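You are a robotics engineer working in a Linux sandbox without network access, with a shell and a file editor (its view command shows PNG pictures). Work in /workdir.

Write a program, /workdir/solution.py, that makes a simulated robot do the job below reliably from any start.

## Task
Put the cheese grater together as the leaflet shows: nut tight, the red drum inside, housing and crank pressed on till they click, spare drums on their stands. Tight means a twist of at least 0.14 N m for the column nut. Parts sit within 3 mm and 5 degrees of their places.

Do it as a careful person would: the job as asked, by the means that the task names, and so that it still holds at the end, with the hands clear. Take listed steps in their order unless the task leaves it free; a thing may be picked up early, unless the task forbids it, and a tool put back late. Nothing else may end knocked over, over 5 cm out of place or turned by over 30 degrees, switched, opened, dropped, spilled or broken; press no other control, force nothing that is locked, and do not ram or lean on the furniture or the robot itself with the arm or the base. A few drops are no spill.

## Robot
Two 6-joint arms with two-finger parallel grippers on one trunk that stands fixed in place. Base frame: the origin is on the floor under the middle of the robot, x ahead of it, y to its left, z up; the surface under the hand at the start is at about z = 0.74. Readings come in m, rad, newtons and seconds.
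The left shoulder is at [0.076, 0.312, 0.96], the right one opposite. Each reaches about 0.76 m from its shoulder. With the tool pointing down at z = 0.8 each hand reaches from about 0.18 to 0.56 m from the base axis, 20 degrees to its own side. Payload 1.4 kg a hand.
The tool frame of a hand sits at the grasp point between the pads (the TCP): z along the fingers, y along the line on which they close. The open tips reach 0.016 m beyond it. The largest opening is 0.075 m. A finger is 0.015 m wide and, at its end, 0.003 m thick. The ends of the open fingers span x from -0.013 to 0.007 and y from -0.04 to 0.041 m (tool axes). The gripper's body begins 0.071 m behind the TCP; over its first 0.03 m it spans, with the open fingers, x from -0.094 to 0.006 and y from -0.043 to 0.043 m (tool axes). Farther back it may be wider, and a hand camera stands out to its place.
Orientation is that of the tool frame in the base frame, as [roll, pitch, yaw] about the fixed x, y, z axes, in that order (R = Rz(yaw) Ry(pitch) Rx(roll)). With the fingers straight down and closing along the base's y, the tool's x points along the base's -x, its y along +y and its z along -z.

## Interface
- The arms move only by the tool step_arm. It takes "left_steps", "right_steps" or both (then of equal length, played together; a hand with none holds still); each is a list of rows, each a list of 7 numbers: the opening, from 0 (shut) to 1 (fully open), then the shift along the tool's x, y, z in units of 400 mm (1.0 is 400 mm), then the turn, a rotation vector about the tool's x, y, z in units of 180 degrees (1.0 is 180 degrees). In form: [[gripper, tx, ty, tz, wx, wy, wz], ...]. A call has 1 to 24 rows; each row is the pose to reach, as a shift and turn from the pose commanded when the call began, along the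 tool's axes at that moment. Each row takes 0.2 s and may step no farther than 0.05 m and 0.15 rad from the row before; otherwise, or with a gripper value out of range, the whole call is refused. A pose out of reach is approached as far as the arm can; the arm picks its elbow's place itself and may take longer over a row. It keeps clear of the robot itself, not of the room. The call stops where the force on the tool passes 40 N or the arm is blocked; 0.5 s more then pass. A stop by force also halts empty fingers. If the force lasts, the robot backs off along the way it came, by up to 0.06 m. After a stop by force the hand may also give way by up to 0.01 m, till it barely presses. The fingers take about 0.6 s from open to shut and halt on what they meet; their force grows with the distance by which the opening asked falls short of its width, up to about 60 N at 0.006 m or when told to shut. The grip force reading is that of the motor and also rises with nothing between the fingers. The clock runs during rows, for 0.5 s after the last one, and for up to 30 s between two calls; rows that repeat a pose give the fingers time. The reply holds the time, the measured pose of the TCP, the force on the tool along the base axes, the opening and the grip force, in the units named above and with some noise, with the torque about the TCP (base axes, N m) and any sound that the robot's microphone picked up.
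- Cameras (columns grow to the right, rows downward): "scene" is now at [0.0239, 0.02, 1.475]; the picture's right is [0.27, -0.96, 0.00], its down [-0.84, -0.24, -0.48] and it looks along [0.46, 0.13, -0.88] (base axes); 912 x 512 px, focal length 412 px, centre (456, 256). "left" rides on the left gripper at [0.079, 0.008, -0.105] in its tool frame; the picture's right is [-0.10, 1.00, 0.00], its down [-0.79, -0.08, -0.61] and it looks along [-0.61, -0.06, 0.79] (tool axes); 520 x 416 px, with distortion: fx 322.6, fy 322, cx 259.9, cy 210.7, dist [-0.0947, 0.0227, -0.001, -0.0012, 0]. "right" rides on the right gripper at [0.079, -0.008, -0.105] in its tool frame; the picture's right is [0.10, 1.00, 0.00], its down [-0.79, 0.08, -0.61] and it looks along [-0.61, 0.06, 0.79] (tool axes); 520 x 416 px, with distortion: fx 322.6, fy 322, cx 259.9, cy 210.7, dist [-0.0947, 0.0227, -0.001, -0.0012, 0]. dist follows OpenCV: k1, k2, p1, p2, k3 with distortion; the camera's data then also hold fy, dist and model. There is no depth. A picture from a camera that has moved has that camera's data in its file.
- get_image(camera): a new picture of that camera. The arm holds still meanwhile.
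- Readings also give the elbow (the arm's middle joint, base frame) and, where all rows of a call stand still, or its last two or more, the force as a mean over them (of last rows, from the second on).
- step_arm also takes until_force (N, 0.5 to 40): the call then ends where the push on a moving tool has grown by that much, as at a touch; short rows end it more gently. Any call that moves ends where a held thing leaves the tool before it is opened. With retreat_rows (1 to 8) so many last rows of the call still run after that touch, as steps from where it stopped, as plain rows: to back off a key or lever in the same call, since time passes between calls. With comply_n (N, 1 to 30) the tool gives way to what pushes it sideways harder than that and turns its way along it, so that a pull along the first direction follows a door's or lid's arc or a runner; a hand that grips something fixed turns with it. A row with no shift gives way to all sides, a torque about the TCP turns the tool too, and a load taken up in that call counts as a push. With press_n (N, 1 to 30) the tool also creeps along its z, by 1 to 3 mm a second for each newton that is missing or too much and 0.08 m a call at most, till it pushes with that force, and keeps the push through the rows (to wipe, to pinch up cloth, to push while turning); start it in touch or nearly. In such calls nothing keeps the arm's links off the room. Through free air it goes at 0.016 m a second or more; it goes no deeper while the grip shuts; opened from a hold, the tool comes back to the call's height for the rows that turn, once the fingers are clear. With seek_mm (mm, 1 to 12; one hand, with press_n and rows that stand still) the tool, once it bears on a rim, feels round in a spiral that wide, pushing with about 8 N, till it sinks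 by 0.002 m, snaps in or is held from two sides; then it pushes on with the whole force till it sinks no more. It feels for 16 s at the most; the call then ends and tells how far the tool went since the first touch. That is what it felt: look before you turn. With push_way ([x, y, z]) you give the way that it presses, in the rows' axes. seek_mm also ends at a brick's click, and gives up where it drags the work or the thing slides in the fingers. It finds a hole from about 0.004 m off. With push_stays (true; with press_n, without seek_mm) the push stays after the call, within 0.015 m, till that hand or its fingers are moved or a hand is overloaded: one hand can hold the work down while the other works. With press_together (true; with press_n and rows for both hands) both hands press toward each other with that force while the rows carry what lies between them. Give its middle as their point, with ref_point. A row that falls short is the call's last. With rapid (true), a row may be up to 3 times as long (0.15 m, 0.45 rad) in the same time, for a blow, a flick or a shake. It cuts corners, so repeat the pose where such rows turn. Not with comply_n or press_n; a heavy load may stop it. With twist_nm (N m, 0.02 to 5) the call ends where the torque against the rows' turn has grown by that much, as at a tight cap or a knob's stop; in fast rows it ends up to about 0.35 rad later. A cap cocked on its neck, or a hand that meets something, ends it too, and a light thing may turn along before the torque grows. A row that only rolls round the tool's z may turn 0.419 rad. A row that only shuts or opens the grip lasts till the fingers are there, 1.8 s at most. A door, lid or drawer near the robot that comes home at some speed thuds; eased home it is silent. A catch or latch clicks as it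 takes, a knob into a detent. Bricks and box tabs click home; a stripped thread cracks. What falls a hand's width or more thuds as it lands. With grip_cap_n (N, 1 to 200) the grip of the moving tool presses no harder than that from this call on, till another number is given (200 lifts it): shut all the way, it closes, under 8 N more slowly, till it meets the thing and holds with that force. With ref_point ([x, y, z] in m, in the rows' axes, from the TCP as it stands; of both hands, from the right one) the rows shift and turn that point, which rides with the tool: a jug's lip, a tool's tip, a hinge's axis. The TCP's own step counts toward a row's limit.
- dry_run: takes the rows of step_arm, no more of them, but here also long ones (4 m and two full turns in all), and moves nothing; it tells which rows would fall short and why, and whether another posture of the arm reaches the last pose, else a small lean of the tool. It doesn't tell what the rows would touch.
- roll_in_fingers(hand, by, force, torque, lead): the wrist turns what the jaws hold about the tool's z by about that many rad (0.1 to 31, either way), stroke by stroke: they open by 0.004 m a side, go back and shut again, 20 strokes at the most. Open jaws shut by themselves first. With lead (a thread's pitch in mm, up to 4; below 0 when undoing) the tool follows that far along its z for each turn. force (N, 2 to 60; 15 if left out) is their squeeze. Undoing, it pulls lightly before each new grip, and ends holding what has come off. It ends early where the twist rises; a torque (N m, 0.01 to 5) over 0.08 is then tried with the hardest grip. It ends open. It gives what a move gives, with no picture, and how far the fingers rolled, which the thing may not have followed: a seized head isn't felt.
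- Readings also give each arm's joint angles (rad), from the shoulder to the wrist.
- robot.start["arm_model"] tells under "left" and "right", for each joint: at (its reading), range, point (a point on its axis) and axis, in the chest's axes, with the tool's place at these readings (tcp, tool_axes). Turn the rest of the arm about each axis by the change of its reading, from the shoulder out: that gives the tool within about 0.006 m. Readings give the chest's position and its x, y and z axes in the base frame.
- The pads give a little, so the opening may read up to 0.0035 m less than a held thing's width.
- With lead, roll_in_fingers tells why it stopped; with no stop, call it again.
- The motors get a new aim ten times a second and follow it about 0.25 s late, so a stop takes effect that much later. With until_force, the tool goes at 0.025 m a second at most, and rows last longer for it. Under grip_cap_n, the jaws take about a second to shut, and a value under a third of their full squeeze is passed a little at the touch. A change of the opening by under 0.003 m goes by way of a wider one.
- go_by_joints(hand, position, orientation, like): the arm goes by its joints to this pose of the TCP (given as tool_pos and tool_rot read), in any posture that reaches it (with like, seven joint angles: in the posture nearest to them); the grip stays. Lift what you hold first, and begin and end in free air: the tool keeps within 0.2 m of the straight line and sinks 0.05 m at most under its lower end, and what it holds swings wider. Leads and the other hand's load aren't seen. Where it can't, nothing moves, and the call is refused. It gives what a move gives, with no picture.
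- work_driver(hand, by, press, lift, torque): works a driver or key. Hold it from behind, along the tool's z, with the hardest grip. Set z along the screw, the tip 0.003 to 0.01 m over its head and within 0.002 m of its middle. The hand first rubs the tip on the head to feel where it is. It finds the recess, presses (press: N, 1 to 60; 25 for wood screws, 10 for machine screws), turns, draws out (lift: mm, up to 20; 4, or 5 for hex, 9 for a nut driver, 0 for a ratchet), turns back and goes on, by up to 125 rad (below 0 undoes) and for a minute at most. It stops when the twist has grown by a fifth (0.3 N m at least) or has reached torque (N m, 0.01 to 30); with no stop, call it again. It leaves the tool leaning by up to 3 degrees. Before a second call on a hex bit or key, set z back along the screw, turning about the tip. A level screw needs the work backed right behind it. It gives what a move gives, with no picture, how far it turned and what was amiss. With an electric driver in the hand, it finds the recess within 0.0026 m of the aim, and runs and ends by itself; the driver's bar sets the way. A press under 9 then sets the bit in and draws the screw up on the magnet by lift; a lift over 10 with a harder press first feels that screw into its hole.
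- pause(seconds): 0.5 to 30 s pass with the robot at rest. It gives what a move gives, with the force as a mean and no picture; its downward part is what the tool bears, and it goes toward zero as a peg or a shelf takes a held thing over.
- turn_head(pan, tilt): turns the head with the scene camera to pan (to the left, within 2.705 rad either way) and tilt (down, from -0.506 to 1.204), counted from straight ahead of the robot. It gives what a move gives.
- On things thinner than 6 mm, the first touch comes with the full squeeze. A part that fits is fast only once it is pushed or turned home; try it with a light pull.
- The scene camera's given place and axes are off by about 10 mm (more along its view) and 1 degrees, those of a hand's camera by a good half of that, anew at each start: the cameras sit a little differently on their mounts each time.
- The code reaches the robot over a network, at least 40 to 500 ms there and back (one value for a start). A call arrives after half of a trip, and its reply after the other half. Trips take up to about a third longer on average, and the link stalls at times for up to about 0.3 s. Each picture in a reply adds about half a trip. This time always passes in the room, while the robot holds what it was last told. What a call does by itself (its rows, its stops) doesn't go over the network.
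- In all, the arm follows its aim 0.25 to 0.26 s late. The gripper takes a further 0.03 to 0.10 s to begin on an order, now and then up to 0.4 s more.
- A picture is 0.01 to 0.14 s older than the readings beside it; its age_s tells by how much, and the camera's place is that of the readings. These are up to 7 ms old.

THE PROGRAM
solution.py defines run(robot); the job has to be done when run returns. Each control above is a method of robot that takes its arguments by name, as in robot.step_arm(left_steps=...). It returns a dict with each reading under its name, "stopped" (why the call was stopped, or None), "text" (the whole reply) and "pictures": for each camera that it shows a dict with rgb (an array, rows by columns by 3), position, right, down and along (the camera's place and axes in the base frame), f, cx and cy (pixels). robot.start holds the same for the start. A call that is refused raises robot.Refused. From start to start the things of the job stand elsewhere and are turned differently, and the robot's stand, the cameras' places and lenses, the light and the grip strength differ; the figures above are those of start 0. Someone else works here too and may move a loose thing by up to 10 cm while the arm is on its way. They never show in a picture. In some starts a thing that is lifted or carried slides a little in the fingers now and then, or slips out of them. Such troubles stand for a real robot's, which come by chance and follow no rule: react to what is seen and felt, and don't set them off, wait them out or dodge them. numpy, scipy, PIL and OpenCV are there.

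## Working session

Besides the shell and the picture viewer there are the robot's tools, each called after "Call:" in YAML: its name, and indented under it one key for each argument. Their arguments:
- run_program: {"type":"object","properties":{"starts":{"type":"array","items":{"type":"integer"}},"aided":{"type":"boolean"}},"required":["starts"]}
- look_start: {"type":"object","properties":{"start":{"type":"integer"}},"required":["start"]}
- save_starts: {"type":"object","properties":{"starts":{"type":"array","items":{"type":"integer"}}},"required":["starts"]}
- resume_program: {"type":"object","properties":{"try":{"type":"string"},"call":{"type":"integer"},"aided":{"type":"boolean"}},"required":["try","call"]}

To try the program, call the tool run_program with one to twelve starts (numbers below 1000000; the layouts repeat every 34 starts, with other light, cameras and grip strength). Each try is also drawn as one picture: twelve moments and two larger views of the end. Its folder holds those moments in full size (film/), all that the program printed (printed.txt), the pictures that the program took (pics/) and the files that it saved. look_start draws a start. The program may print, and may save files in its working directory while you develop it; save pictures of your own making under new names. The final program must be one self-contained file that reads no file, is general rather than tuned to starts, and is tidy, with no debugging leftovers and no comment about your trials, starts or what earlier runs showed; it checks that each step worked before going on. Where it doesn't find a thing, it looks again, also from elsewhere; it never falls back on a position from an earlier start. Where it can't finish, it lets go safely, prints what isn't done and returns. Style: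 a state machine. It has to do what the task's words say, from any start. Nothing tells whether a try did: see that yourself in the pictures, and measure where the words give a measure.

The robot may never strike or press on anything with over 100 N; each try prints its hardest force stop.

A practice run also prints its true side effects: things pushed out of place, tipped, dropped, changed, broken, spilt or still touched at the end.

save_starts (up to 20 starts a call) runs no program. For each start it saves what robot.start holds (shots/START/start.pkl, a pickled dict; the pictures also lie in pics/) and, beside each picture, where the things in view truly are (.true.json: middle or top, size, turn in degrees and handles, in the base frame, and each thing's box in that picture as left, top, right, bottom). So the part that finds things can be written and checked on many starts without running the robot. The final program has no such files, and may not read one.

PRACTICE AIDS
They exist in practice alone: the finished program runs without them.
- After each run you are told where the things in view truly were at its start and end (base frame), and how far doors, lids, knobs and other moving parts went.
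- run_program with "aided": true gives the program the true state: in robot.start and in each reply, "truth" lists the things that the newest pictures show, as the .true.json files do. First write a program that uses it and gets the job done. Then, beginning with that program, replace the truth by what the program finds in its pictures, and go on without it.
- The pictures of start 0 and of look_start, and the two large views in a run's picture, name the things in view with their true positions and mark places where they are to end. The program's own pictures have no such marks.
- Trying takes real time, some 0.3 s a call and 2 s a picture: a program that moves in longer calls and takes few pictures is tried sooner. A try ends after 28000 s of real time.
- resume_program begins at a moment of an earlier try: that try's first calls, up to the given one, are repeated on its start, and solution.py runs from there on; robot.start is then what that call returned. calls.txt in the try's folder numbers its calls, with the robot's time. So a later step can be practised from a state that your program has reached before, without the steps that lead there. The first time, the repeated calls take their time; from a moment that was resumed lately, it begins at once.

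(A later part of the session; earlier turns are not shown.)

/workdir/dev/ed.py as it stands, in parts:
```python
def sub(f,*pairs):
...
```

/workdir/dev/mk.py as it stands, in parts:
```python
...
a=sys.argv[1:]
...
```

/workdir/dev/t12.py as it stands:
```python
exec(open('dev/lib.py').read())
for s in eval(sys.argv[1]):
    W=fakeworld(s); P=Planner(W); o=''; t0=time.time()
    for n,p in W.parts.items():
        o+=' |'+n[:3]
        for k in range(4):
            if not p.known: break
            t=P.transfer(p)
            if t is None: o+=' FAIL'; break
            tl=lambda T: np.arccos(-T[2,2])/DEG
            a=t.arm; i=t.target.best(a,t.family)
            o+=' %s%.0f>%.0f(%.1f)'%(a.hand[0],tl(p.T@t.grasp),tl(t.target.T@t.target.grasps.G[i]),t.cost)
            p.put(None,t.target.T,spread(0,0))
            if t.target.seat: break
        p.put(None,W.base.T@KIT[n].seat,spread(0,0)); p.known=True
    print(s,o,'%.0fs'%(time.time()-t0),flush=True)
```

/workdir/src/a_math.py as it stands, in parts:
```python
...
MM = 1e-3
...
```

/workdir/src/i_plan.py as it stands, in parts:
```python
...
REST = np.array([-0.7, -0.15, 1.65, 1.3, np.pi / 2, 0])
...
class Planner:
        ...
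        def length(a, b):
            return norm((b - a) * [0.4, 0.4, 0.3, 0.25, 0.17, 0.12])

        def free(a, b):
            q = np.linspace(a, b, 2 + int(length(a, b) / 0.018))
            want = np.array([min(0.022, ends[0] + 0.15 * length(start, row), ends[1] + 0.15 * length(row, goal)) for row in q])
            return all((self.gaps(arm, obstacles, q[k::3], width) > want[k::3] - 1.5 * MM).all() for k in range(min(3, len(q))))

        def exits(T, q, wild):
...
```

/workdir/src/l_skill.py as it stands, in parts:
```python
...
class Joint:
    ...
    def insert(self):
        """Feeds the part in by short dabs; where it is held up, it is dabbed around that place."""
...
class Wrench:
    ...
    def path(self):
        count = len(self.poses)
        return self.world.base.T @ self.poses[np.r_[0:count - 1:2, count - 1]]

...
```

```bash
cd /workdir && cat src/e_belief.py src/c_view.py; cat dev/tail.py dev/e5.py dev/sum.sh dev/mk.py dev/ed.py
```

```text
# ----------------------------------------------------------------------------
# What is known of the arms, the cameras and the things: one Kalman filter
# ----------------------------------------------------------------------------

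class Belief:
    """The joint covariance of all estimates; each owner keeps and corrects its own values."""

    def __init__(self):
        self.cov = np.zeros((0, 0))
        self.owners = []

    def enrol(self, owner, cov):
        owner.slot = slice(len(self.cov), len(self.cov) + len(cov))
        self.cov = block_diag(self.cov, cov) if len(self.cov) else cov
        self.owners.append(owner)

    def rows(self, slot):
        return np.eye(len(self.cov))[slot]

    def doubt(self, J):
        return J @ self.cov @ J.T

    def redefine(self, slot, J, noise):
        """The errors in a slot become J times the present errors, plus noise."""
        across = J @ self.cov
        self.cov[slot], self.cov[:, slot] = across, across.T
        self.cov[slot, slot] = across @ J.T + noise

    def learn(self, J, H, b):
        """Takes in a measurement of J times the errors, given by its normal equations."""
        gain = self.cov @ J.T @ np.linalg.inv(np.eye(len(H)) + H @ self.doubt(J))
        step = gain @ b
        self.cov = self.cov - gain @ H @ J @ self.cov
        self.cov = (self.cov + self.cov.T) / 2
        for owner in self.owners:
            owner.correct(step[owner.slot])


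class Frame:
    """An estimated pose, in the room or riding on another frame."""

    def __init__(self, belief, parent, local, cov):
        self.belief, self.parent, self.local = belief, parent, local
        belief.enrol(self, cov)

    @property
    def T(self):
        return self.local if self.parent is None else self.parent.T @ self.local

    def correct(self, step):
        self.local = nudged(self.local, step)

    def slopes(self):
        """How this frame moves in the room with each error."""
        own = self.belief.rows(self.slot)
        if self.parent is None:
            return own
        P = self.parent.T
        return both(P) @ own + carry(P[:3, :3] @ self.local[:3, 3]) @ self.parent.slopes()

    def seen_from(self, other):
        """This frame's pose in the axes of another, and how that moves with each error."""
        if other is None:
            return self.T, self.slopes()
        A, B = other.T, self.T
        return inv(A) @ B, both(A).T @ (self.slopes() - carry(B[:3, 3] - A[:3, 3]) @ other.slopes())

    def ride_on(self, parent):
        self.local, J = self.seen_from(parent)
        self.parent = parent
        self.belief.redefine(self.slot, J, 0)

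    def put(self, parent, local, cov):
        self.parent, self.local = parent, local
        self.belief.redefine(self.slot, 0 * self.belief.rows(self.slot), cov)

    def slack(self, cov, about):
        """What an unseen motion, given in the axes of the pose `about` and around its origin, adds to the doubt."""
        about = about if self.parent is None else inv(self.parent.T) @ about
        A = carry(self.local[:3, 3] - about[:3, 3]) @ both(about)
        return A @ cov @ A.T

    def loosen(self, cov, about):
        self.belief.cov[self.slot, self.slot] += self.slack(cov, about)


class Lens:
    """The errors, in pixels, of a camera's stated focal length and centre."""

    def __init__(self, belief):
        self.error = np.zeros(3)
        belief.enrol(self, np.eye(3))

    def correct(self, step):
        self.error = self.error + step


class Camera(Frame):
    """A camera's place on its mount, its lens, and the colour that the board has in its pictures."""

    def __init__(self, belief, name, parent, local, cov):
        super().__init__(belief, parent, local, cov)
        self.name, self.lens, self.cast = name, Lens(belief), np.array([5.0, 0.27, 0.49])


class Tool(Frame):
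    """Where a hand truly is, given the motor readings: joint zeros, sag, play and the stand."""

    ZERO = np.array([14, 14, 14, 35, 30, 35]) * 1e-3
    SAG, SAG_DOUBT = np.array([[0, 1, 1.5, 4, 4, 4], [0, 1, 1.5, 4, 4, 4]]) * 1e-3
    PLAY, PLAY_DOUBT = np.array([[0, 1, 1, 2, 2, 2], [0, 1, 1, 2, 2, 2]]) * 1e-3
    WOBBLE = np.array([1.0, 0.7, 0.7, 1.5, 2.0, 2.0]) * 1e-3

    def __init__(self, belief, chain, q):
        self.belief, self.chain, self.q = belief, chain, q
        self.terms = np.array([np.zeros(6), self.SAG, self.PLAY, np.zeros(6)])
        self.foot = pose(chain.points[0])
        doubts = np.r_[self.ZERO, self.SAG_DOUBT, self.PLAY_DOUBT, self.WOBBLE]
        belief.enrol(self, block_diag(spread(8, 0.6), np.diag(doubts ** 2)))
        self.parent, self.local = None, self.place(q)

    @property
    def stand(self):
        return self.foot @ pose(-self.chain.points[0])

    def factors(self, q):
        """What the terms of each joint's error are multiplied by: 1, gravity's torque, its sign, 1."""
        links = self.chain.links(q)
        joints = np.array([apply(T, p) for T, p in zip(links, self.chain.points)])
        axes = np.array([T[:3, :3] @ a for T, a in zip(links, self.chain.axes)])
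        hand = apply(links[5] @ self.chain.home, [-0.04, 0, -0.11])
        torque = np.zeros(6)
        for weight, at, borne_by in ((12, joints[2], 2), (9, joints[3], 3), (5, joints[4], 4), (10, hand, 6)):
            lever = at - joints
            torque[:borne_by] += weight * (axes[:, 1] * lever[:, 0] - axes[:, 0] * lever[:, 1])[:borne_by]
        return np.array([np.ones(6), torque, np.tanh(torque / 0.05), np.ones(6)])

    def bend(self, q):
        return (self.terms * self.factors(q)).sum(0)

    def place(self, q):
        return self.stand @ self.chain.forward(q + self.bend(q))

    def joints_for(self, T):
        """The readings at which the hand truly stands at T."""
        bent = self.chain.inverse(inv(self.stand) @ T)[0][0]
        return bent - self.bend(bent - self.bend(bent))

    def correct(self, step):
        self.foot = nudged(self.foot, step[:6])
        self.terms = self.terms + step[6:].reshape(4, 6)
        self.local = self.place(self.q)

    def slopes(self):
        J = both(self.foot) @ self.chain.jacobian(self.q + self.bend(self.q))
        own = np.hstack([carry(self.T[:3, 3] - self.foot[:3, 3])] + [J * f for f in self.factors(self.q)])
        return own @ self.belief.rows(self.slot)

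    def follow(self, q):
        """Takes new readings; what was learnt of the unsteady part fades as the joints move."""
        keep = np.exp(-norm(q - self.q) / 0.5) * (1 - 0.3 * np.tanh(np.abs(q - self.q) / 0.01))
        slot = slice(self.slot.stop - 6, self.slot.stop)
        self.belief.redefine(slot, keep[:, None] * self.belief.rows(slot), np.diag((1 - keep ** 2) * self.WOBBLE ** 2))
        self.terms[3] *= keep
        self.q, self.local = q, self.place(q)


# ----------------------------------------------------------------------------
# Pictures
# ----------------------------------------------------------------------------

def sample(image, uv):
    uv = np.asarray(uv, np.float32)
    flat = uv if uv.ndim == 3 else uv[None]
    out = cv2.remap(image, flat[..., 0], flat[..., 1], cv2.INTER_LINEAR, borderMode=cv2.BORDER_REPLICATE)
    return out if uv.ndim == 3 else out[0]


class View:
    """A picture with its lens, and its brightness and colour on a log scale."""

    def __init__(self, rgb, focal, centre, dist, camera):
        self.rgb, self.dist, self.camera = rgb, dist, camera
        self.focal, self.centre = focal, centre
        self.size = np.array(rgb.shape[1::-1])
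        self.maps, self.smaller = {}, {1: self}
        smooth = cv2.GaussianBlur(self.rgb.astype(np.float32), (0, 0), 0.6)
        r, g, b = np.log(smooth + 8).transpose(2, 0, 1)
        self.tone = np.dstack([0.35 * r + 0.45 * g + 0.2 * b, r - g, g - b])
        local = cv2.GaussianBlur(smooth, (0, 0), 3) + 16
        self.gain = 1 / np.linalg.norm(local, axis=2)
        hue = local * self.gain[..., None]
        slopes = (cv2.Scharr(smooth, cv2.CV_32F, *order, scale=1 / 32) for order in ((1, 0), (0, 1)))
        self.du, self.dv = (4 * d - 3 * hue * (d * hue).sum(2, keepdims=True) for d in slopes)

    @classmethod
    def of(cls, picture, camera, rows=None):
        focal = np.array([picture["f"], picture.get("fy", picture["f"])]) + camera.lens.error[0]
        centre = np.array([picture["cx"], picture["cy"]]) - 0.5 + camera.lens.error[1:]
        return cls(np.asarray(picture["rgb"])[:rows], focal, centre, picture.get("dist", [0] * 5), camera)

    def shrunk(self, n):
        if n not in self.smaller:
            w, h = self.size // n
            rgb = cv2.resize(self.rgb[:h * n, :w * n], (int(w), int(h)), interpolation=cv2.INTER_AREA)
            self.smaller[n] = View(rgb, self.focal / n, (self.centre + 0.5) / n - 0.5, self.dist, self.camera)
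        return self.smaller[n]

    @property
    def T(self):
        return self.camera.T

    def project(self, pts):
        """Pixels of points given in the camera's axes."""
        pts = np.asarray(pts)
        xy = np.clip(pts[..., :2] / np.maximum(pts[..., 2:], 1e-3), -3, 3)
        x, y = xy[..., 0], xy[..., 1]
        k1, k2, p1, p2, k3 = self.dist
        rr = x * x + y * y
        gain = 1 + rr * (k1 + rr * (k2 + rr * k3))
        return np.stack([x * gain + 2 * p1 * x * y + p2 * (rr + 2 * x * x),
                         y * gain + 2 * p2 * x * y + p1 * (rr + 2 * y * y)], -1) * self.focal + self.centre

    def rays(self, uv):
        """Directions, in the camera's axes and with z = 1, in which pixels look."""
        uv = np.asarray(uv, float)
        xy = (uv - self.centre) / self.focal
        one = np.ones(xy.shape[:-1] + (1,))
        for _ in range(5):
            xy = xy + (uv - self.project(np.concatenate([xy, one], -1))) / self.focal
        return np.concatenate([xy, one], -1)

    def pixel(self, pts):
        return self.project(apply(inv(self.T), pts))

    def on_plane(self, uv, z):
        d = self.rays(uv) @ self.T[:3, :3].T
        return self.T[:3, 3] + d * ((z - self.T[2, 3]) / d[..., 2:])

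    def shows(self, uv, border=4):
        return ((uv > border) & (uv < self.size - 1 - border)).all(-1)

    def colours(self):
        """Brightness, redness and yellowness beside those of the board."""
        return (self.tone - self.camera.cast.astype(np.float32)).transpose(2, 0, 1)

    def mask(self, z, test):
        """The pixels that look at points of a level plane which pass a test."""
        uv = np.stack(np.meshgrid(np.arange(1, self.size[0], 3), np.arange(1, self.size[1], 3)), -1)
        ok = test(self.on_plane(uv, z)) & (self.rays(uv) @ self.T[2, :3] * (z - self.T[2, 3]) > 0)
        return cv2.resize(ok.astype(np.uint8), self.rgb.shape[1::-1], interpolation=cv2.INTER_NEAREST)

    def edges_across(self, uv, normal, reach, count=4):
        """Offsets (pixels) and strengths of the clearest edges along short lines across a contour."""
        steps = np.arange(-reach - 3, reach + 3.1, 0.5)
        line = uv[:, None] + steps[None, :, None] * normal[:, None]
        tangent = normal[:, None, ::-1] * [1, -1]
        slope = sum(sample(self.du, line + s * tangent) * normal[:, None, :1]
                    + sample(self.dv, line + s * tangent) * normal[:, None, 1:] for s in (-1.5, 0, 1.5)) / 3
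        slope = np.linalg.norm(slope, axis=2)
        slope = (slope[:, :-2] + 2 * slope[:, 1:-1] + slope[:, 2:]) / 4
        before, here, after = slope[:, 4:-6], slope[:, 5:-5], slope[:, 6:-4]
        sharp = here - 0.8 * np.minimum(slope[:, :-10], slope[:, 10:])
        sharp = sharp * sample(self.gain, line[:, 6:-6])
        sharp = np.where((here >= before) & (here > after), np.maximum(sharp, 0), 0)
        best = np.argsort(-sharp, axis=1)[:, :count]
        before, here, after, sharp = (np.take_along_axis(m, best, 1) for m in (before, here, after, sharp))
        fine = 0.25 * (after - before) / np.maximum(2 * here - before - after, 1e-9)
        return steps[6:-6][best] + np.clip(fine, -0.25, 0.25), sharp ** 2 / (sharp ** 2 + 0.025 ** 2)

    def edge_maps(self, spread):
        """For eight directions, how clear an edge lies within a few pixels of each place."""
        if spread not in self.maps:
            uu, uv, vv = ((a * b).sum(2) for a, b in ((self.du, self.du), (self.du, self.dv), (self.dv, self.dv)))
            uu, uv, vv = (cv2.GaussianBlur(m, (0, 0), 0.6) for m in (uu, uv, vv))
            slope = np.sqrt(np.hypot(uu - vv, 2 * uv))
            sharp = (slope - 0.8 * cv2.erode(slope, np.ones((5, 5), np.uint8))) * self.gain
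            strength = sharp ** 2 / (sharp ** 2 + 0.035 ** 2)
            angle = 0.5 * np.arctan2(2 * uv, uu - vv)
            disc = cv2.getStructuringElement(cv2.MORPH_ELLIPSE, (2 * spread + 1,) * 2)
            maps = []
            for k in range(8):
                agree = np.cos(angle - np.float32(k * np.pi / 8)) ** 2
                agree = agree * agree
                m = cv2.GaussianBlur(cv2.dilate(strength * agree * agree * agree, disc), (0, 0), 0.4 + 0.4 * spread)
                maps.append(m - 0.5 * cv2.blur(m, (12 + 6 * spread + 1,) * 2))
            self.maps[spread] = np.array(maps, np.float32)
        return self.maps[spread]

    def match(self, uv, normal, shifts, spread=2, weight=None):
        """How well a contour lies on the picture's edges at each of some shifts."""
        way = np.round(np.arctan2(normal[:, 1], normal[:, 0]) * 8 / np.pi).astype(int) % 8
        at = np.round(uv).astype(np.int32)[None] + np.asarray(shifts, np.int32)[:, None]
        u, v = np.clip(at[..., 0], 0, self.size[0] - 1), np.clip(at[..., 1], 0, self.size[1] - 1)
        found = self.edge_maps(spread)[way, v, u]
        found[(u != at[..., 0]) | (v != at[..., 1])] = 0.15
        return np.average(found, axis=1, weights=weight)


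def square(reach, step):
    line = np.arange(-(reach // step), reach // step + 1) * step
    return np.stack(np.meshgrid(line, line), -1).reshape(-1, 2)


def rivals(uv, normal, pitch):
    """Offsets across a contour of the model edges beside each of its points, and their presence."""
    far, i = cKDTree(uv).query(uv, min(12, len(uv)), distance_upper_bound=9)
    found = np.isfinite(far)
    i = np.where(found, i, 0)
    d = uv[i] - uv[:, None]
    across = (d * normal[:, None]).sum(2)
    along = np.abs(d[..., 0] * normal[:, None, 1] - d[..., 1] * normal[:, None, 0])
    parallel = (normal[i] * normal[:, None]).sum(2) ** 2 > 0.8
    return across, found & parallel & (along < 0.9 * pitch) & (np.abs(across) > 0.3 + 0.1 * along)


def pull(offsets, strengths, beside, sigma):
    """How far the picture's edges draw each contour point, and how surely."""
    across, present = beside
    own = np.exp(-0.5 * (offsets / sigma) ** 2)
    nearest = np.where(present[:, None], (offsets[..., None] - across[:, None]) ** 2, 1e4).min(2)
    mine = 1 / (1 + np.exp(np.clip((offsets ** 2 - nearest) / sigma ** 2, -30, 30)))
    w = strengths * own * mine
    total = w.sum(1)
    return (w * offsets).sum(1) / (total + 1e-9), total / ((strengths * own).sum(1) + 0.25)

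# ---- dev harness ----
import pickle, io, time, traceback, os, sys
np.set_printoptions(precision=1,suppress=True,linewidth=200)
_G=globals()
_TN={'base':'grater base','column':'grater column','nut':'column nut','green drum':'fine drum','blue drum':'medium drum','red drum':'coarse drum','housing':'grater housing','crank':'grater crank','chute':'feed chute','pusher':'food pusher','cup':'catch cup'}
_OUT=[None]
def say(*a):
    if _OUT[0] is None: _OUT[0]=open('o.txt','w')
    _OUT[0].write(' '.join(map(str,a))+'\n'); _OUT[0].flush()
def _named():
    d={k:v for k,v in _G.items() if isinstance(v,Kind) or (isinstance(v,type) and v.__module__==Kind.__module__)}
    for k,v in list(d.items()):
        if isinstance(v,Kind) and v in GRASPS: d['grasps '+k]=GRASPS[v]
    return d
class _P(pickle.Pickler):
    def __init__(s,f): super().__init__(f); s.ids={id(v):k for k,v in _named().items()}
    def persistent_id(s,o): return 'robot' if isinstance(o,Rec) else s.ids.get(id(o))
def dump(o,path):
    with open(path,'wb') as f: _P(f).dump(o)
def load(path,robot=None):
    u=pickle.Unpickler(open(path,'rb')); d=_named(); d['robot']=robot
    class U(pickle.Unpickler):
        def persistent_load(s,k): return d[k]
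    return U(open(path,'rb')).load()
class Rec:
    def __init__(s,r,n=0): s.r=r; s.start=r.start; s.Refused=r.Refused; s.n=n; s.f=open('log.pkl','wb'); s.truth={}; s.last=r.start; s.job=None; pickle.dump(('start',n,{},r.start),s.f)
    def after(s):
        if s.job and os.path.exists('w%03d.pkl'%s.n): dump(s.job.world,'a%03d.pkl'%s.n)
    def __getattr__(s,name):
        def f(**kw):
            s.after(); r=getattr(s.r,name)(**kw); s.n+=1
            pickle.dump((name,s.n,kw,r),s.f); s.f.flush()
            if name=='get_image':
                s.truth={t['name']:t for t in (r.get('truth') or [])} if not isinstance(r.get('truth'),dict) else {t['name']:t for t in r['truth']['things']}
                if s.job: dump(s.job.world,'w%03d.pkl'%s.n)
                say('  #%d pic %s'%(s.n,kw['camera']))
            else:
                s.last=r
                notes=[l for l in r['text'].split('\n') if l and not l.startswith(('left_','right_','chest','head','clock','right joints','left joints'))]
                if notes or r['stopped']: say('  #%d NOTE'%s.n,r['stopped'],notes)
            return r
        return f
def _hook(rec):
    tr,fit,find,settle=World.track,World.fit,World.find,Driver.settle
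    def fit2(w,v,t,sl):
        r=fit(w,v,t,sl)
        if not sl.any() or r[0].quality>_G['_FIT'].quality+.025: _G['_FIT']=r[0]
        return r
    def terr(t):
        e=rec.truth.get(_TN.get(t.name)); return '' if e is None else 'err %s tilt %.1f/%d'%((t.middle-e['centre'])*1e3,np.arccos(np.clip(t.T[2,2],-1,1))/DEG,e['tilt'])
    def tr2(w,v,t,*a,**k):
        r=tr(w,v,t,*a,**k); f=_G['_FIT']
        if r is not None and (r is False or VERBOSE or t is rec.job.part): say('     %s %s q%.2f n%d s%.0f d%s %s'%(t.name,r,f.quality,f.contour.count,f.surprise(),np.r_[f.step[:3]*1e3,f.step[3:6]/DEG],terr(t)))
        return r
    def find2(w,v,t,*a,**k):
        r=find(w,v,t,*a,**k); say('     find',t.name,r,'%.2f'%getattr(t,'score',0),terr(t) if r else ''); return r
    def settle2(d,arm,T,*a,**k):
        n=rec.n; r=settle(d,arm,T,*a,**k); g=gap(arm.tool.T,T)
        if VERBOSE: say('  settle',rec.n-n,g[:3]*1e3,g[3:]/DEG,'drag',arm.drag.ravel()*1e3)
        return r
    adv,twist,height,glide=Joint.advance,Wrench.twist,Wrench.height,Driver.glide
    def adv2(j,*a,**k): adv(j,*a,**k); st(j,'to %.0f'%(a[0]*1e3))
    def twist2(w):
        r=twist(w); say('   twist %.2f'%r,REC.last[w.arm.hand+'_wrist_torque'],w.arm.width,gap(w.path()[-1],w.arm.tool.T)[:3]*1e3); return r
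    def height2(w):
        r=height(w); say('   height %.1f'%(r*1e3)); tru('nut','base'); return r
    def glide2(d,arm,poses,push=0.):
        glide(d,arm,poses,push)
        if np.any(push) and rec.job.joint and rec.job.joint.arm is arm and arm.load: st(rec.job.joint,'push %.0f'%np.linalg.norm(push,axis=-1).max())
    Joint.advance,Wrench.twist,Wrench.height,Driver.glide=adv2,twist2,height2,glide2
    _G['print']=lambda *a: say('PRINT',*a)
    World.track,World.fit,World.find,Driver.settle=tr2,fit2,find2,settle2
def drive(robot,stop=None):
    rec=Rec(robot,RESUME[1] if RESUME else 0); _hook(rec); _G['REC']=rec
    if RESUME:
        job,name=load('/workdir/runs/%s/s%03d.pkl'%RESUME,rec); state=getattr(job,name)
    else: job=Job(rec); state=job.survey
    rec.job=job; t0=time.time()
    try:
        while state:
            dump((job,state.__name__),'s%03d.pkl'%rec.n)
            say('== #%d t=%.0f real=%.0f cpu=%.0f %s %s'%(rec.n,job.driver.clock,time.time()-t0,time.process_time(),state.__name__,job.part.name if job.part else ''))
            if stop and stop(job,state): break
            name=state.__name__; state=job.step(state) if hasattr(job,'step') else state()
            if name=='plan' and job.transfer: t=job.transfer; say('   plan',t.arm.hand,'tilt %.0f'%(np.arccos(-(job.part.T@t.grasp)[2,2])/DEG),'at',t.grasp[:3,3]*1e3,'w',t.width,'seat',t.target.seat,'cost %.1f'%t.cost)
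            if name=='verify': p=job.part; say('   misfit %.1f mm %.1f deg'%job.world.misfit(p),'in base',(inv(job.world.base.T)@p.T)[:3,3]*1e3); tru(p.name,'base')
    except Exception: say(traceback.format_exc())
    rec.after(); return job
def st(j,tag):
    a=j.arm; o=j.offset(); d=gap(j.support.T@j.goal,j.part.T); say('   >',tag,'#%d'%REC.n,'h %.1f'%(o[0]*1e3),d[:3]*1e3,d[3:]/DEG,'F',REC.last[a.hand+'_ft_force'],'M',REC.last[a.hand+'_wrist_torque'],'w',a.width)
def tru(*ns):
    for n in ns:
        e=REC.truth.get(_TN[n])
        if e: say('   truth',n,e['centre'],e['yaw'],e['tilt'])
def run(robot): drive(robot,lambda j,s:s.__name__=='fit' and j.part.name=='red drum')
date; for r in $(ls -d /workdir/runs/* | tail -${1:-4}); do echo "#### $r"; grep -E 'plan [lr]|misfit|NOTE|PRINT|Error|== .* (search|choose)' $r/o.txt | cut -c1-${3:-150} | tail -${2:-40}; done
"""mk.py [experiment file] [run dir, call]"""
import glob,sys,os
s=''.join(open(f).read() for f in sorted(glob.glob('/workdir/src/*.py')))
a=sys.argv[1:]
if a:
    s+='\nVERBOSE=%s\nRESUME=%r\n'%(os.environ.get('V','0'),(a[1],int(a[2])) if len(a)>1 else None)+open('/workdir/dev/tail.py').read()
    s+=open(a[0]).read() if a[0]!='-' else 'def run(robot): drive(robot)\n'
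compile(s,'s','exec'); open('/workdir/solution.py','w').write(s)
def sub(f,*pairs):
    f=f if '/' in f else __import__('glob').glob(f'/workdir/src/{f}_*.py')[0]
    s=open(f).read()
    for a,b in zip(pairs[::2],pairs[1::2]):
        if isinstance(a,tuple):
            i=s.index(a[0]); j=s.index(a[1],i+1) if a[1] else len(s); s=s[:i]+b+s[j:]
        else:
            assert a in s,(f,a)
            s=s.replace(a,b)
    open(f,'w').write(s)
```

```bash
cd /workdir && cat dev/fake.py dev/show.py dev/lib.py dev/t12.py
```

```text
"""fake.py starts [chaos] : runs solution.py (dev build) on a kinematic stand-in with perfect sight"""
import sys,os,pickle,time,json,glob
src=open('/workdir/solution.py').read(); exec(compile(src,'/workdir/solution.py','exec'))
exec(open('/workdir/dev/lib.py').read().split('\n',3)[3])
CHAOS=float(sys.argv[2]) if len(sys.argv)>2 else 0
class Fake:
    class Refused(Exception): pass
    def __init__(s,n):
        s.start=pickle.load(open(f'/workdir/shots/{n}/start.pkl','rb')); s.W=fakeworld(n); s.t=0; s.rng=np.random.default_rng(n)
        s.ch={a.hand:a.chain for a in s.W.arms}; s.q={h:np.array(s.start[h+'_joint angles'])[Chain.USED] for h in HANDS}
        s.T={h:s.ch[h].forward(s.q[h]) for h in HANDS}; s.w={h:.075 for h in HANDS}; s.text=''; s.low=1
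    def reply(s,stopped=None):
        s.t+=.9; r=dict(clock=s.t,stopped=stopped,text=s.text); s.text=''
        for h in HANDS:
            T=s.ch[h].forward(s.q[h]); r.update({h+'_joint angles':np.insert(s.q[h],2,0),h+'_tool_pos':T[:3,3],h+'_tool_rot':Rotation.from_matrix(T[:3,:3]).as_euler('xyz'),h+'_grip_width':s.w[h],h+'_ft_force':[0]*3,h+'_wrist_torque':[0]*3})
        return r
    def to(s,h,T):
        a=REC.job.world.arms[HANDS.index(h)]; q,room=s.ch[h].inverse(T); s.T[h]=T
        if not np.allclose(s.ch[h].forward(q[0]),T,atol=2e-3) or (q[0]<s.ch[h].low).any() or (q[0]>s.ch[h].high).any(): s.text='hand out of reach %s'%q[0]
        if s.pressing: return
        b=(Driver.FRICTION+Driver.FRICTION_PER_LOAD*np.abs(a.tool.factors(q[0])[1]))/Driver.STIFFNESS; s.q[h]=np.clip(s.q[h],q[0]-b,q[0]+b)
    pressing=False
    def go_by_joints(s,hand,position,orientation,like): s.to(hand,pose(position,Rotation.from_euler('xyz',orientation).as_matrix())); return s.reply()
    def turn_head(s,**k): return s.reply()
    def pause(s,**k): return s.reply()
    def get_image(s,camera): s.t+=1; return dict(pictures={})
    def step_arm(s,**k):
        f=sys._getframe(); s.pressing=False; stopped=None
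        while f: s.pressing|=f.f_code.co_name=='press'; f=f.f_back
        if s.pressing: s.text='click'
        for h in HANDS:
            T0=P=s.T[h]; j=REC.job; a=j.world.arms[HANDS.index(h)]
            for x in k.get(h+'_steps',[]):
                T=T0@pose(np.array(x[1:4])*.4,rot(np.array(x[4:])*np.pi)); g=gap(P,T); P=T
                if norm(g[:3])>.05 or norm(g[3:])>.15 or not 0<=x[0]<=1: raise s.Refused('row %s %s'%(g,x[0]))
                s.to(h,T); s.t+=.2
                if x[0]: s.w[h]=x[0]*.075
                elif a.load is None and s.w[h]: s.w[h]=j.transfer.width-.001 if j.transfer.arm is a and norm(j.part.middle-a.tool.T[:3,3])<.09 else .027 if j.part.kind is NUT else 0
            if a.load is not None and s.w[h] and s.rng.random()<CHAOS/2: s.w[h]=0; stopped='the held thing left the tool'; DROPPED.add(a.load.name)
        s.pressing=False
        return s.reply(stopped)
class V:
    def __init__(s,c): s.camera=c; s.T=c.T
DROPPED=set()
def look(e,c): e.robot.get_image(camera=c.name); return V(c)
def find(w,v,t,near=None,reach=0,**k):
    o={**F.W.parts,'base':F.W.base,'board':F.W.board,'leaflet':F.W.leaflet}[t.name]
    if not o.known: o.put(None,o.kind.laid(np.eye(3),F.W.base.T[:3,3]+[-.1,.48,0],TABLE),spread(0,0)); o.known=True
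    if t.name in KIT and F.rng.random()<CHAOS: return False
    if not t.known or t.name in DROPPED: t.put(None,o.T,spread(0,0)); DROPPED.discard(t.name)
    t.known=True; return True
def track(w,v,t,*a,**k):
    if t.kind is NUT and t.parent is w.base: t.local=w.seat(t)
    if t.name in KIT and t.parent is None and w.misfit(t)[0]<12: t.local=shifted(t.T,(w.support(t).T@w.seat(t))[:3,3]-t.T[:3,3])
    return F.rng.random()>CHAOS and t.name not in DROPPED
Eyes.look=look; World.find=find; World.track=track; World.find_base=lambda w,v: all([find(w,v,t) for t in (w.base,w.board,w.leaflet)]); Wrench.twist=lambda w:.3
dump=lambda *a:None
def _hook(rec): _G['print']=lambda *a: say('PRINT',*a)
import builtins
for n in eval(sys.argv[1]):
    os.makedirs(f'/tmp/f/{n}',exist_ok=True); os.chdir(f'/tmp/f/{n}'); _OUT[0]=None; F=Fake(n); t=time.time(); run(F); o=open('o.txt').read().split('\n')
    builtins.print(n,'t=%.0f calls %d cpu %.0f'%(F.t,REC.n,time.time()-t),[p.name for p in REC.job.world.parts.values() if not p.seated],[l[:110] for l in o if 'PRINT' in l or 'Error' in l or 'reach' in l][-6:],flush=True)
"""show.py run n n n : pictures with the belief (as of the next saved state) drawn in"""
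exec(open('/workdir/dev/lib.py').read()); VERBOSE=0; exec(open('/workdir/dev/tail.py').read())
def calls(run):
    f=open(f'/workdir/runs/{run}/log.pkl','rb'); out={}
    while True:
        try: e=pickle.load(f)
        except Exception: return out
        out[e[1]]=e
def rundir(r): return os.path.basename(sorted(glob.glob(f'/workdir/runs/{r}*'))[0])
def world_at(run,n,after=False):
    if not after: return load(f'/workdir/runs/{run}/w{n:03d}.pkl')
    fs=sorted((int(os.path.basename(f)[1:-4])+(.5 if '/s' in f[-10:] else 0),f) for f in glob.glob(f'/workdir/runs/{run}/[sw][0-9]*.pkl'))
    f=([f for k,f in fs if k>n] or [fs[-1][1]])[0]; o=load(f); return o if isinstance(o,World) else o[0].world
if __name__=='__main__' and len(sys.argv)>2 and sys.argv[0].endswith('show.py'):
    run=rundir(sys.argv[1]); L=calls(run); ims=[]
    for a in sys.argv[2:]:
        raw=a.endswith('r'); n=int(a.rstrip('r')); c=L[n][2]['camera']; p=L[n][3]['pictures'][c]
        f=f'/workdir/runs/{run}/a{n:03d}.pkl'; W=load(f) if os.path.exists(f) else world_at(run,n)
        cam={x.name:x for x in [W.head]+[a.camera for a in W.arms]}[c]; v=W.view(cam,p)
        im=draw(W,v,1.7 if len(sys.argv)>3 else 2.4,things=[W.leaflet] if raw else None)
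        if c=='scene' and len(sys.argv)>3: im=im[150:721,333:1217]
        ims.append(im)
    grid(ims,min(2,len(ims)))
def at(run,n,after=False):
    run=rundir(run); L=_LC.setdefault(run,None) or _LC.__setitem__(run,calls(run)) or _LC[run]
    W=load(f'/workdir/runs/{run}/{"a" if after else "w"}{n:03d}.pkl'); c=L[n][2]['camera']; cam={x.name:x for x in [W.head]+[a.camera for a in W.arms]}[c]
    tr=L[n][3].get('truth') or []; tr=tr['things'] if isinstance(tr,dict) else tr
    return W,W.view(cam,L[n][3]['pictures'][c]),{t['name']:t for t in tr}
_LC={}
def zoom(W,v,p,r=60,sc=6,things=None,gamma=.6):
    im=draw(W,v,sc,things,gamma); im=cv2.copyMakeBorder(im,r*sc,r*sc,r*sc,r*sc,0); u=np.clip(v.pixel(p),0,v.size-1).astype(int)*sc
    return im[u[1]:u[1]+2*r*sc,u[0]:u[0]+2*r*sc]
import glob,os,pickle,sys,time,json
for f in sorted(glob.glob('/workdir/src/*.py')): exec(compile(open(f).read(),f,'exec'))
np.set_printoptions(precision=2,suppress=True,linewidth=200)
def Z(x,y,z,a): return pose([x,y,z],rot(EZ*a*DEG))
TN={'base':'grater base','board':'grater board','column':'grater column','nut':'column nut','green drum':'fine drum','blue drum':'medium drum','red drum':'coarse drum','housing':'grater housing','crank':'grater crank','chute':'feed chute','pusher':'food pusher','cup':'catch cup'}
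KN=dict(zip(TN,[BASE,BOARD,COLUMN,NUT,DRUM,DRUM,DRUM,HOUSING,CRANK,CHUTE,PUSHER,CUP]))
def truths(s):
    T={}
    for c in ['scene','left','right']:
        for t in json.load(open(f'/workdir/shots/{s}/pics/000_{c}.true.json'))['things']: T[t['name']]=t
    c=T['coarse drum']['centre']
    T.setdefault('grater base',dict(centre=[c[0]+.145,c[1]-.22,.768],yaw=-90,tilt=0,size=[.26,.16,.032]))
    T.setdefault('grater board',dict(centre=[c[0]+.09,c[1]-.22,.759],yaw=-90,tilt=0,size=[.86,.33,.038]))
    return T
def truepose(n,t):
    if n=='red drum': return pose(t['centre'],rot(EX*np.pi/2))@pose([0,0,-.0495])
    if n=='crank': return pose(t['centre'],rot(EX*np.pi/2))@pose([-.0275,0,-.028])
    if t['tilt']>1: return None
    return Z(*t['centre'],t['yaw'])@pose([0,0,-t['size'][2]/2])
def grid(ims,cols,out='/workdir/v/a.png'):
    ims=list(ims)
    while len(ims)%cols: ims.append(ims[0]*0)
    cv2.imwrite(out,np.vstack([np.hstack(ims[i:i+cols]) for i in range(0,len(ims),cols)]))
def draw(W,v,sc=2,things=None,gamma=.75):
    im=cv2.resize(v.rgb[...,::-1],None,fx=sc,fy=sc,interpolation=cv2.INTER_CUBIC); im=(255*(im/255.)**gamma).astype(np.uint8)
    for t in things or W.things:
        A=inv(v.T)@t.T; c=Contour(v,t.kind,A,W.screens(v.camera,t))
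        if c.count:
            for u in c.pixels(A)[0]: cv2.circle(im,tuple(np.round(((u+.5)*sc-.5)*16).astype(int)),12,(255,255,0),-1,cv2.LINE_AA,4)
    return im
def err(th,t):
    e=(th.middle-t['centre'])*1e3; tilt=np.arccos(np.clip(th.T[2,2],-1,1))/DEG-t['tilt']; f=th.kind.fold
    yaw=wrap((np.arctan2(th.T[1,0],th.T[0,0])-t['yaw']*DEG)*f)/f/DEG if f and t['tilt']<30 else 0
    return np.r_[e,tilt,yaw]
def fakeworld(s):
    d=pickle.load(open(f'/workdir/shots/{s}/start.pkl','rb')); T=truths(s); W=World(d)
    for a in W.arms: a.q=REST.copy(); a.tool.follow(a.q)
    for t in [W.base,W.board,*W.parts.values()]:
        e=T.get(TN[t.name])
        if e is None: continue
        P=truepose(t.name,e)
        if P is None:
            R=min(t.kind.rests,key=lambda R:abs(np.arccos(R[2,2])/DEG-e['tilt'])); P=t.kind.laid(rot(EZ*e['yaw']*DEG)@R,np.array(e['centre']),e['foot_top_z'][0] if e['tilt']>30 else .752)
        t.put(None,P,spread(0,0)); t.known=True
    W.leaflet.put(None,W.base.T@pose([0,.14,-.012]),spread(0,0)); W.leaflet.known=True
    return W
exec(open('dev/lib.py').read())
for s in eval(sys.argv[1]):
    W=fakeworld(s); P=Planner(W); o=''; t0=time.time()
        o+=' |'+n[:3]
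        for k in range(4):
            if not p.known: break
            t=P.transfer(p)
            if t is None: o+=' FAIL'; break
            tl=lambda T: np.arccos(-T[2,2])/DEG
            a=t.arm; i=t.target.best(a,t.family)
            o+=' %s%.0f>%.0f(%.1f)'%(a.hand[0],tl(p.T@t.grasp),tl(t.target.T@t.target.grasps.G[i]),t.cost)
            p.put(None,t.target.T,spread(0,0))
            if t.target.seat: break
        p.put(None,W.base.T@KIT[n].seat,spread(0,0)); p.known=True
    print(s,o,'%.0fs'%(time.time()-t0),flush=True)
```

View /workdir/start0/pics/000_scene.png

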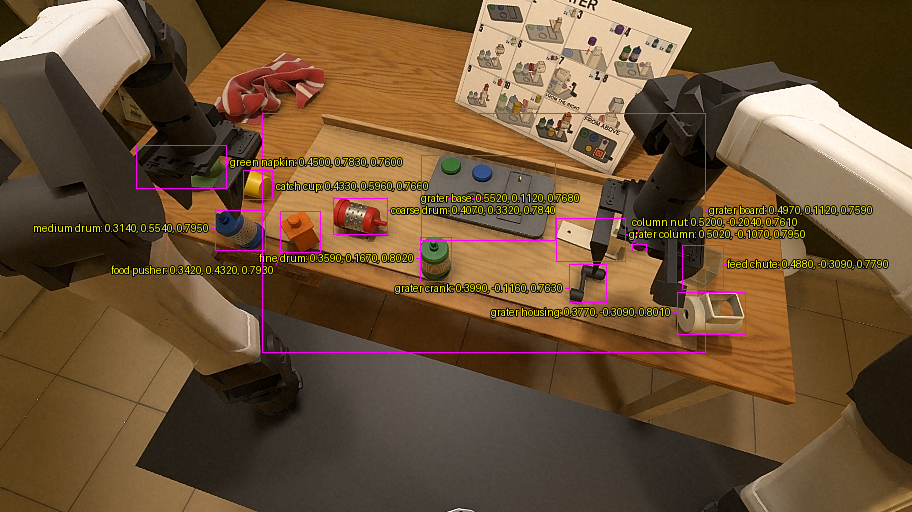

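```bash
cd /workdir && python3 - <<'E'
import sys; sys.path.insert(0,'dev')
from ed import sub
sub('i','''    def path(self, arm, goal, width):
        """Postures that lead to the goal's through free air, or None."""
''','''    def path(self, arm, goal, width):
        """Postures that lead to the goal's through free air, with as wide a margin as can be had, or None."""
        ways = (self.way(arm, goal, width, margin * MM, wild)
                for margin, wild in ((22, False), (13, False), (13, True), (6, True)))
        return next(filter(None, ways), None)

    def way(self, arm, goal, width, margin, wild):
''',
'''            want = np.array([min(0.022, ends[0] + 0.15 * length(start, row), ends[1] + 0.15 * length(row, goal)) for row in q])
''','''            want = np.minimum(margin, (ends + 7 * margin * np.array([(length(start, r), length(r, goal)) for r in q])).min(1))
''',
('''        firsts, lasts = [start], [goal]
''','''    def viewpoints'''),'''        routes = list(product([start] + exits(A, start), [goal] + exits(B, goal)))
        routes += [(a, np.r_[(a[0] + b[0]) / 2, REST[1:3], (a[3:] + b[3:]) / 2], b) for a, b in routes]
        routes.sort(key=lambda r: sum(length(a, b) for a, b in zip([start, *r], [*r, goal])))
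        for route in routes[:250]:
            if all(free(a, b) for a, b in zip(route, route[1:])):
                return [*route, goal]
        return None

''','def exits(T, q, wild):','def exits(T, q):')
E
python3 dev/mk.py -; (OMP_NUM_THREADS=1 timeout 300 python3 dev/fake.py '[12,4]' & OMP_NUM_THREADS=1 timeout 300 python3 dev/fake.py '[20,29]'; wait)
```

```text
20 t=437 calls 236 cpu 16 [] []
12 t=456 calls 243 cpu 16 [] []
29 t=443 calls 246 cpu 12 [] []
4 t=462 calls 248 cpu 17 [] []
```

```bash
cd /workdir && echo "def run(robot): drive(robot,lambda j,s:j.mishaps>=(1 if j.world.parts['housing'].seated else 3))" > dev/e5.py && python3 dev/mk.py dev/e5.py
```

```text
(no output)
```

Call:
run_program:
  starts: [4,20,12,29]
  aided: true

```text
start 4: the program ran to its end; ended at 666 s after 290 calls; force stops 0; side effects: gr housing is still touched; picture: runs/019_start4/film.png
truly, at the start (base frame, m): grater column middle [0.381, -0.299, 0.795], turned 125.0 degrees; coarse drum middle [0.257, 0.332, 0.784], turned 0.0 degrees; fine drum middle [0.46, 0.311, 0.802], turned 91.0 degrees; medium drum middle [0.47, 0.49, 0.802], turned 142.0 degrees; feed chute middle [0.333, -0.196, 0.779], turned 164.0 degrees; food pusher middle [0.286, 0.485, 0.793], turned -80.0 degrees; catch cup middle [0.37, 0.398, 0.778], turned 26.0 degrees; column nut middle [0.278, 0.103, 0.761], turned -50.0 degrees; grater housing middle [0.483, -0.091, 0.801], turned 88.0 degrees; grater crank middle [0.249, -0.116, 0.763], turned 0.0 degrees; grater board middle [0.347, 0.112, 0.759], turned -90.0 degrees; grater base middle [0.402, 0.112, 0.768], turned -90.0 degrees; green napkin middle [0.3, 0.783, 0.76], its own corners [[0.321, 0.768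, 0.74], [0.283, 0.662, 0.741], [0.346, 0.743, 0.751], [0.282, 0.927, 0.741]], 18% lying open; red striped towel middle [0.555, 0.732, 0.759], its own corners [[0.53, 0.819, 0.753], [0.464, 0.699, 0.741], [0.542, 0.623, 0.742], [0.729, 0.771, 0.742]], 31% lying open
truly, at the end (base frame, m): grater column middle [0.37, -0.062, 0.812], turned -66.0 degrees; fine drum middle [0.346, 0.093, 0.817], turned 89.0 degrees; medium drum middle [0.374, 0.029, 0.817], turned 113.0 degrees; feed chute middle [0.333, -0.196, 0.779], turned 164.0 degrees; food pusher middle [0.286, 0.485, 0.793], turned -80.0 degrees; catch cup middle [0.37, 0.398, 0.778], turned 26.0 degrees; column nut middle [0.407, -0.045, 0.782], turned 178.0 degrees; grater housing middle [0.337, -0.08, 0.886], turned -66.0 degrees; grater crank middle [0.249, -0.117, 0.763], turned -2.0 degrees; grater base middle [0.341, -0.014, 0.772], turned -66.0 degrees; grater board middle [0.347, 0.112, 0.759], turned -90.0 degrees; grater leaflet middle [0.717, 0.121, 0.873], turned -73.0 degrees

start 20: the program ran to its end; ended at 536 s after 222 calls; force stops 1, the hardest at 40 N; side effects: gr base tipped; gr base is still touched; gr housing is still touched; picture: runs/019_start20/film.png
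truly, at the start (base frame, m): grater column middle [0.426, -0.228, 0.795], turned -104.0 degrees; coarse drum middle [0.307, 0.182, 0.784], turned 81.0 degrees; fine drum middle [0.513, 0.165, 0.802], turned 136.0 degrees; medium drum middle [0.52, 0.291, 0.802], turned 96.0 degrees; feed chute middle [0.304, -0.057, 0.779], turned -156.0 degrees; food pusher middle [0.264, 0.385, 0.793], turned -52.0 degrees; catch cup middle [0.349, 0.332, 0.778], turned -74.0 degrees; column nut middle [0.453, -0.415, 0.761], turned 82.0 degrees; grater housing middle [0.258, -0.374, 0.801], turned 54.0 degrees; grater crank middle [0.3, -0.266, 0.763], turned 0.0 degrees; grater board middle [0.397, -0.038, 0.759], turned -90.0 degrees; grater base middle [0.452, -0.038, 0.768], turned -90.0 degrees; green napkin middle [0.349, 0.633, 0.76], its own corners [[0.371, 0.618, 0.74], [0.333, 0.513, 0.741], [0.396, 0.593, 0.751], [0.332, 0.777, 0.741]], 18% lying open; grater leaflet middle [0.714, -0.066, 0.873], turned -96.0 degrees; red striped towel middle [0.605, 0.582, 0.759], its own corners [[0.579, 0.669, 0.753], [0.514, 0.549, 0.741], [0.592, 0.473, 0.742], [0.778, 0.622, 0.742]], 31% lying open
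truly, at the end (base frame, m): grater column middle [0.374, -0.172, 0.827], turned -175.0 degrees; coarse drum middle [0.307, 0.182, 0.784], turned 0.0 degrees; fine drum middle [0.518, -0.217, 0.779], turned 9.0 degrees; medium drum middle [0.462, -0.249, 0.779], turned 7.0 degrees; feed chute middle [0.304, -0.057, 0.779], turned -156.0 degrees; food pusher middle [0.264, 0.385, 0.793], turned -52.0 degrees; catch cup middle [0.349, 0.332, 0.778], turned -74.0 degrees; column nut middle [0.368, -0.135, 0.794], turned -50.0 degrees; grater housing middle [0.379, -0.253, 0.849], turned -175.0 degrees; grater crank middle [0.3, -0.266, 0.763], turned 0.0 degrees; grater base middle [0.427, -0.13, 0.838], turned -175.0 degrees; grater board middle [0.397, -0.038, 0.759], turned -90.0 degrees; green napkin middle [0.349, 0.633, 0.76], its own corners [[0.371, 0.618, 0.74], [0.333, 0.513, 0.741], [0.396, 0.593, 0.751], [0.332, 0.777, 0.741]], 18% lying open; grater leaflet middle [0.714, -0.066, 0.873], turned -96.0 degrees

start 12: the program ran to its end; ended at 641 s after 254 calls; force stops 1, the hardest at 40 N; side effects: none; picture: runs/019_start12/film.png
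truly, at the start (base frame, m): grater column middle [0.485, -0.335, 0.795], turned -108.0 degrees; coarse drum middle [0.357, 0.282, 0.784], turned 77.0 degrees; fine drum middle [0.287, 0.1, 0.802], turned -25.0 degrees; medium drum middle [0.571, 0.435, 0.802], turned 80.0 degrees; feed chute middle [0.36, -0.332, 0.779], turned -172.0 degrees; food pusher middle [0.465, 0.271, 0.793], turned -164.0 degrees; catch cup middle [0.347, 0.188, 0.778], turned 178.0 degrees; column nut middle [0.481, -0.11, 0.761], turned -68.0 degrees; grater housing middle [0.487, -0.195, 0.801], turned -91.0 degrees; grater crank middle [0.349, -0.166, 0.763], turned 0.0 degrees; grater board middle [0.447, 0.062, 0.759], turned -90.0 degrees; grater base middle [0.502, 0.062, 0.768], turned -90.0 degrees
truly, at the end (base frame, m): grater column middle [0.386, -0.066, 0.809], turned 153.0 degrees; coarse drum middle [0.357, 0.282, 0.784], turned 0.0 degrees; fine drum middle [0.505, -0.168, 0.816], turned 69.0 degrees; medium drum middle [0.441, -0.137, 0.816], turned -119.0 degrees; feed chute middle [0.36, -0.332, 0.779], turned -172.0 degrees; food pusher middle [0.465, 0.271, 0.793], turned -164.0 degrees; catch cup middle [0.347, 0.188, 0.778], turned 178.0 degrees; column nut middle [0.368, -0.103, 0.781], turned 61.0 degrees; grater housing middle [0.402, -0.028, 0.881], turned 153.0 degrees; grater crank middle [0.349, -0.166, 0.763], turned 0.0 degrees; grater base middle [0.438, -0.085, 0.768], turned 153.0 degrees; grater board middle [0.447, 0.062, 0.759], turned -90.0 degrees; green napkin middle [0.4, 0.733, 0.76], its own corners [[0.421, 0.718, 0.74], [0.383, 0.612, 0.741], [0.446, 0.693, 0.751], [0.382, 0.877, 0.741]], 18% lying open

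start 29: the program ran to its end; ended at 570 s after 233 calls; force stops 0; side effects: gr housing is still touched; picture: runs/019_start29/film.png
truly, at the start (base frame, m): grater column middle [0.558, -0.183, 0.795], turned -90.0 degrees; coarse drum middle [0.407, 0.232, 0.784], turned 61.0 degrees; fine drum middle [0.412, 0.051, 0.802], turned 115.0 degrees; medium drum middle [0.524, 0.478, 0.79], turned -65.0 degrees; feed chute middle [0.503, -0.319, 0.779], turned -104.0 degrees; food pusher middle [0.393, 0.428, 0.793], turned 120.0 degrees; catch cup middle [0.598, 0.279, 0.778], turned -96.0 degrees; column nut middle [0.487, -0.397, 0.761], turned -167.0 degrees; grater housing middle [0.582, -0.296, 0.801], turned -90.0 degrees; grater crank middle [0.399, -0.216, 0.763], turned 0.0 degrees; grater board middle [0.497, 0.012, 0.759], turned -90.0 degrees; grater base middle [0.552, 0.012, 0.768], turned -90.0 degrees; green napkin middle [0.45, 0.683, 0.76], its own corners [[0.471, 0.668, 0.74], [0.433, 0.562, 0.741], [0.496, 0.643, 0.751], [0.432, 0.826, 0.741]], 18% lying open
truly, at the end (base frame, m): grater column middle [0.555, -0.044, 0.809], turned -91.0 degrees; coarse drum middle [0.407, 0.232, 0.784], turned 1.0 degrees; fine drum middle [0.594, 0.108, 0.816], turned 93.0 degrees; medium drum middle [0.594, 0.036, 0.816], turned 12.0 degrees; feed chute middle [0.503, -0.319, 0.779], turned -104.0 degrees; food pusher middle [0.393, 0.428, 0.793], turned 120.0 degrees; catch cup middle [0.598, 0.279, 0.778], turned -96.0 degrees; column nut middle [0.596, -0.044, 0.781], turned 17.0 degrees; grater housing middle [0.582, -0.299, 0.802], turned -88.0 degrees; grater crank middle [0.399, -0.216, 0.763], turned 0.0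 degrees; grater base middle [0.55, 0.012, 0.768], turned -91.0 degrees; grater board middle [0.497, 0.012, 0.759], turned -90.0 degrees; grater leaflet middle [0.818, 0.017, 0.873], turned -91.0 degrees
```

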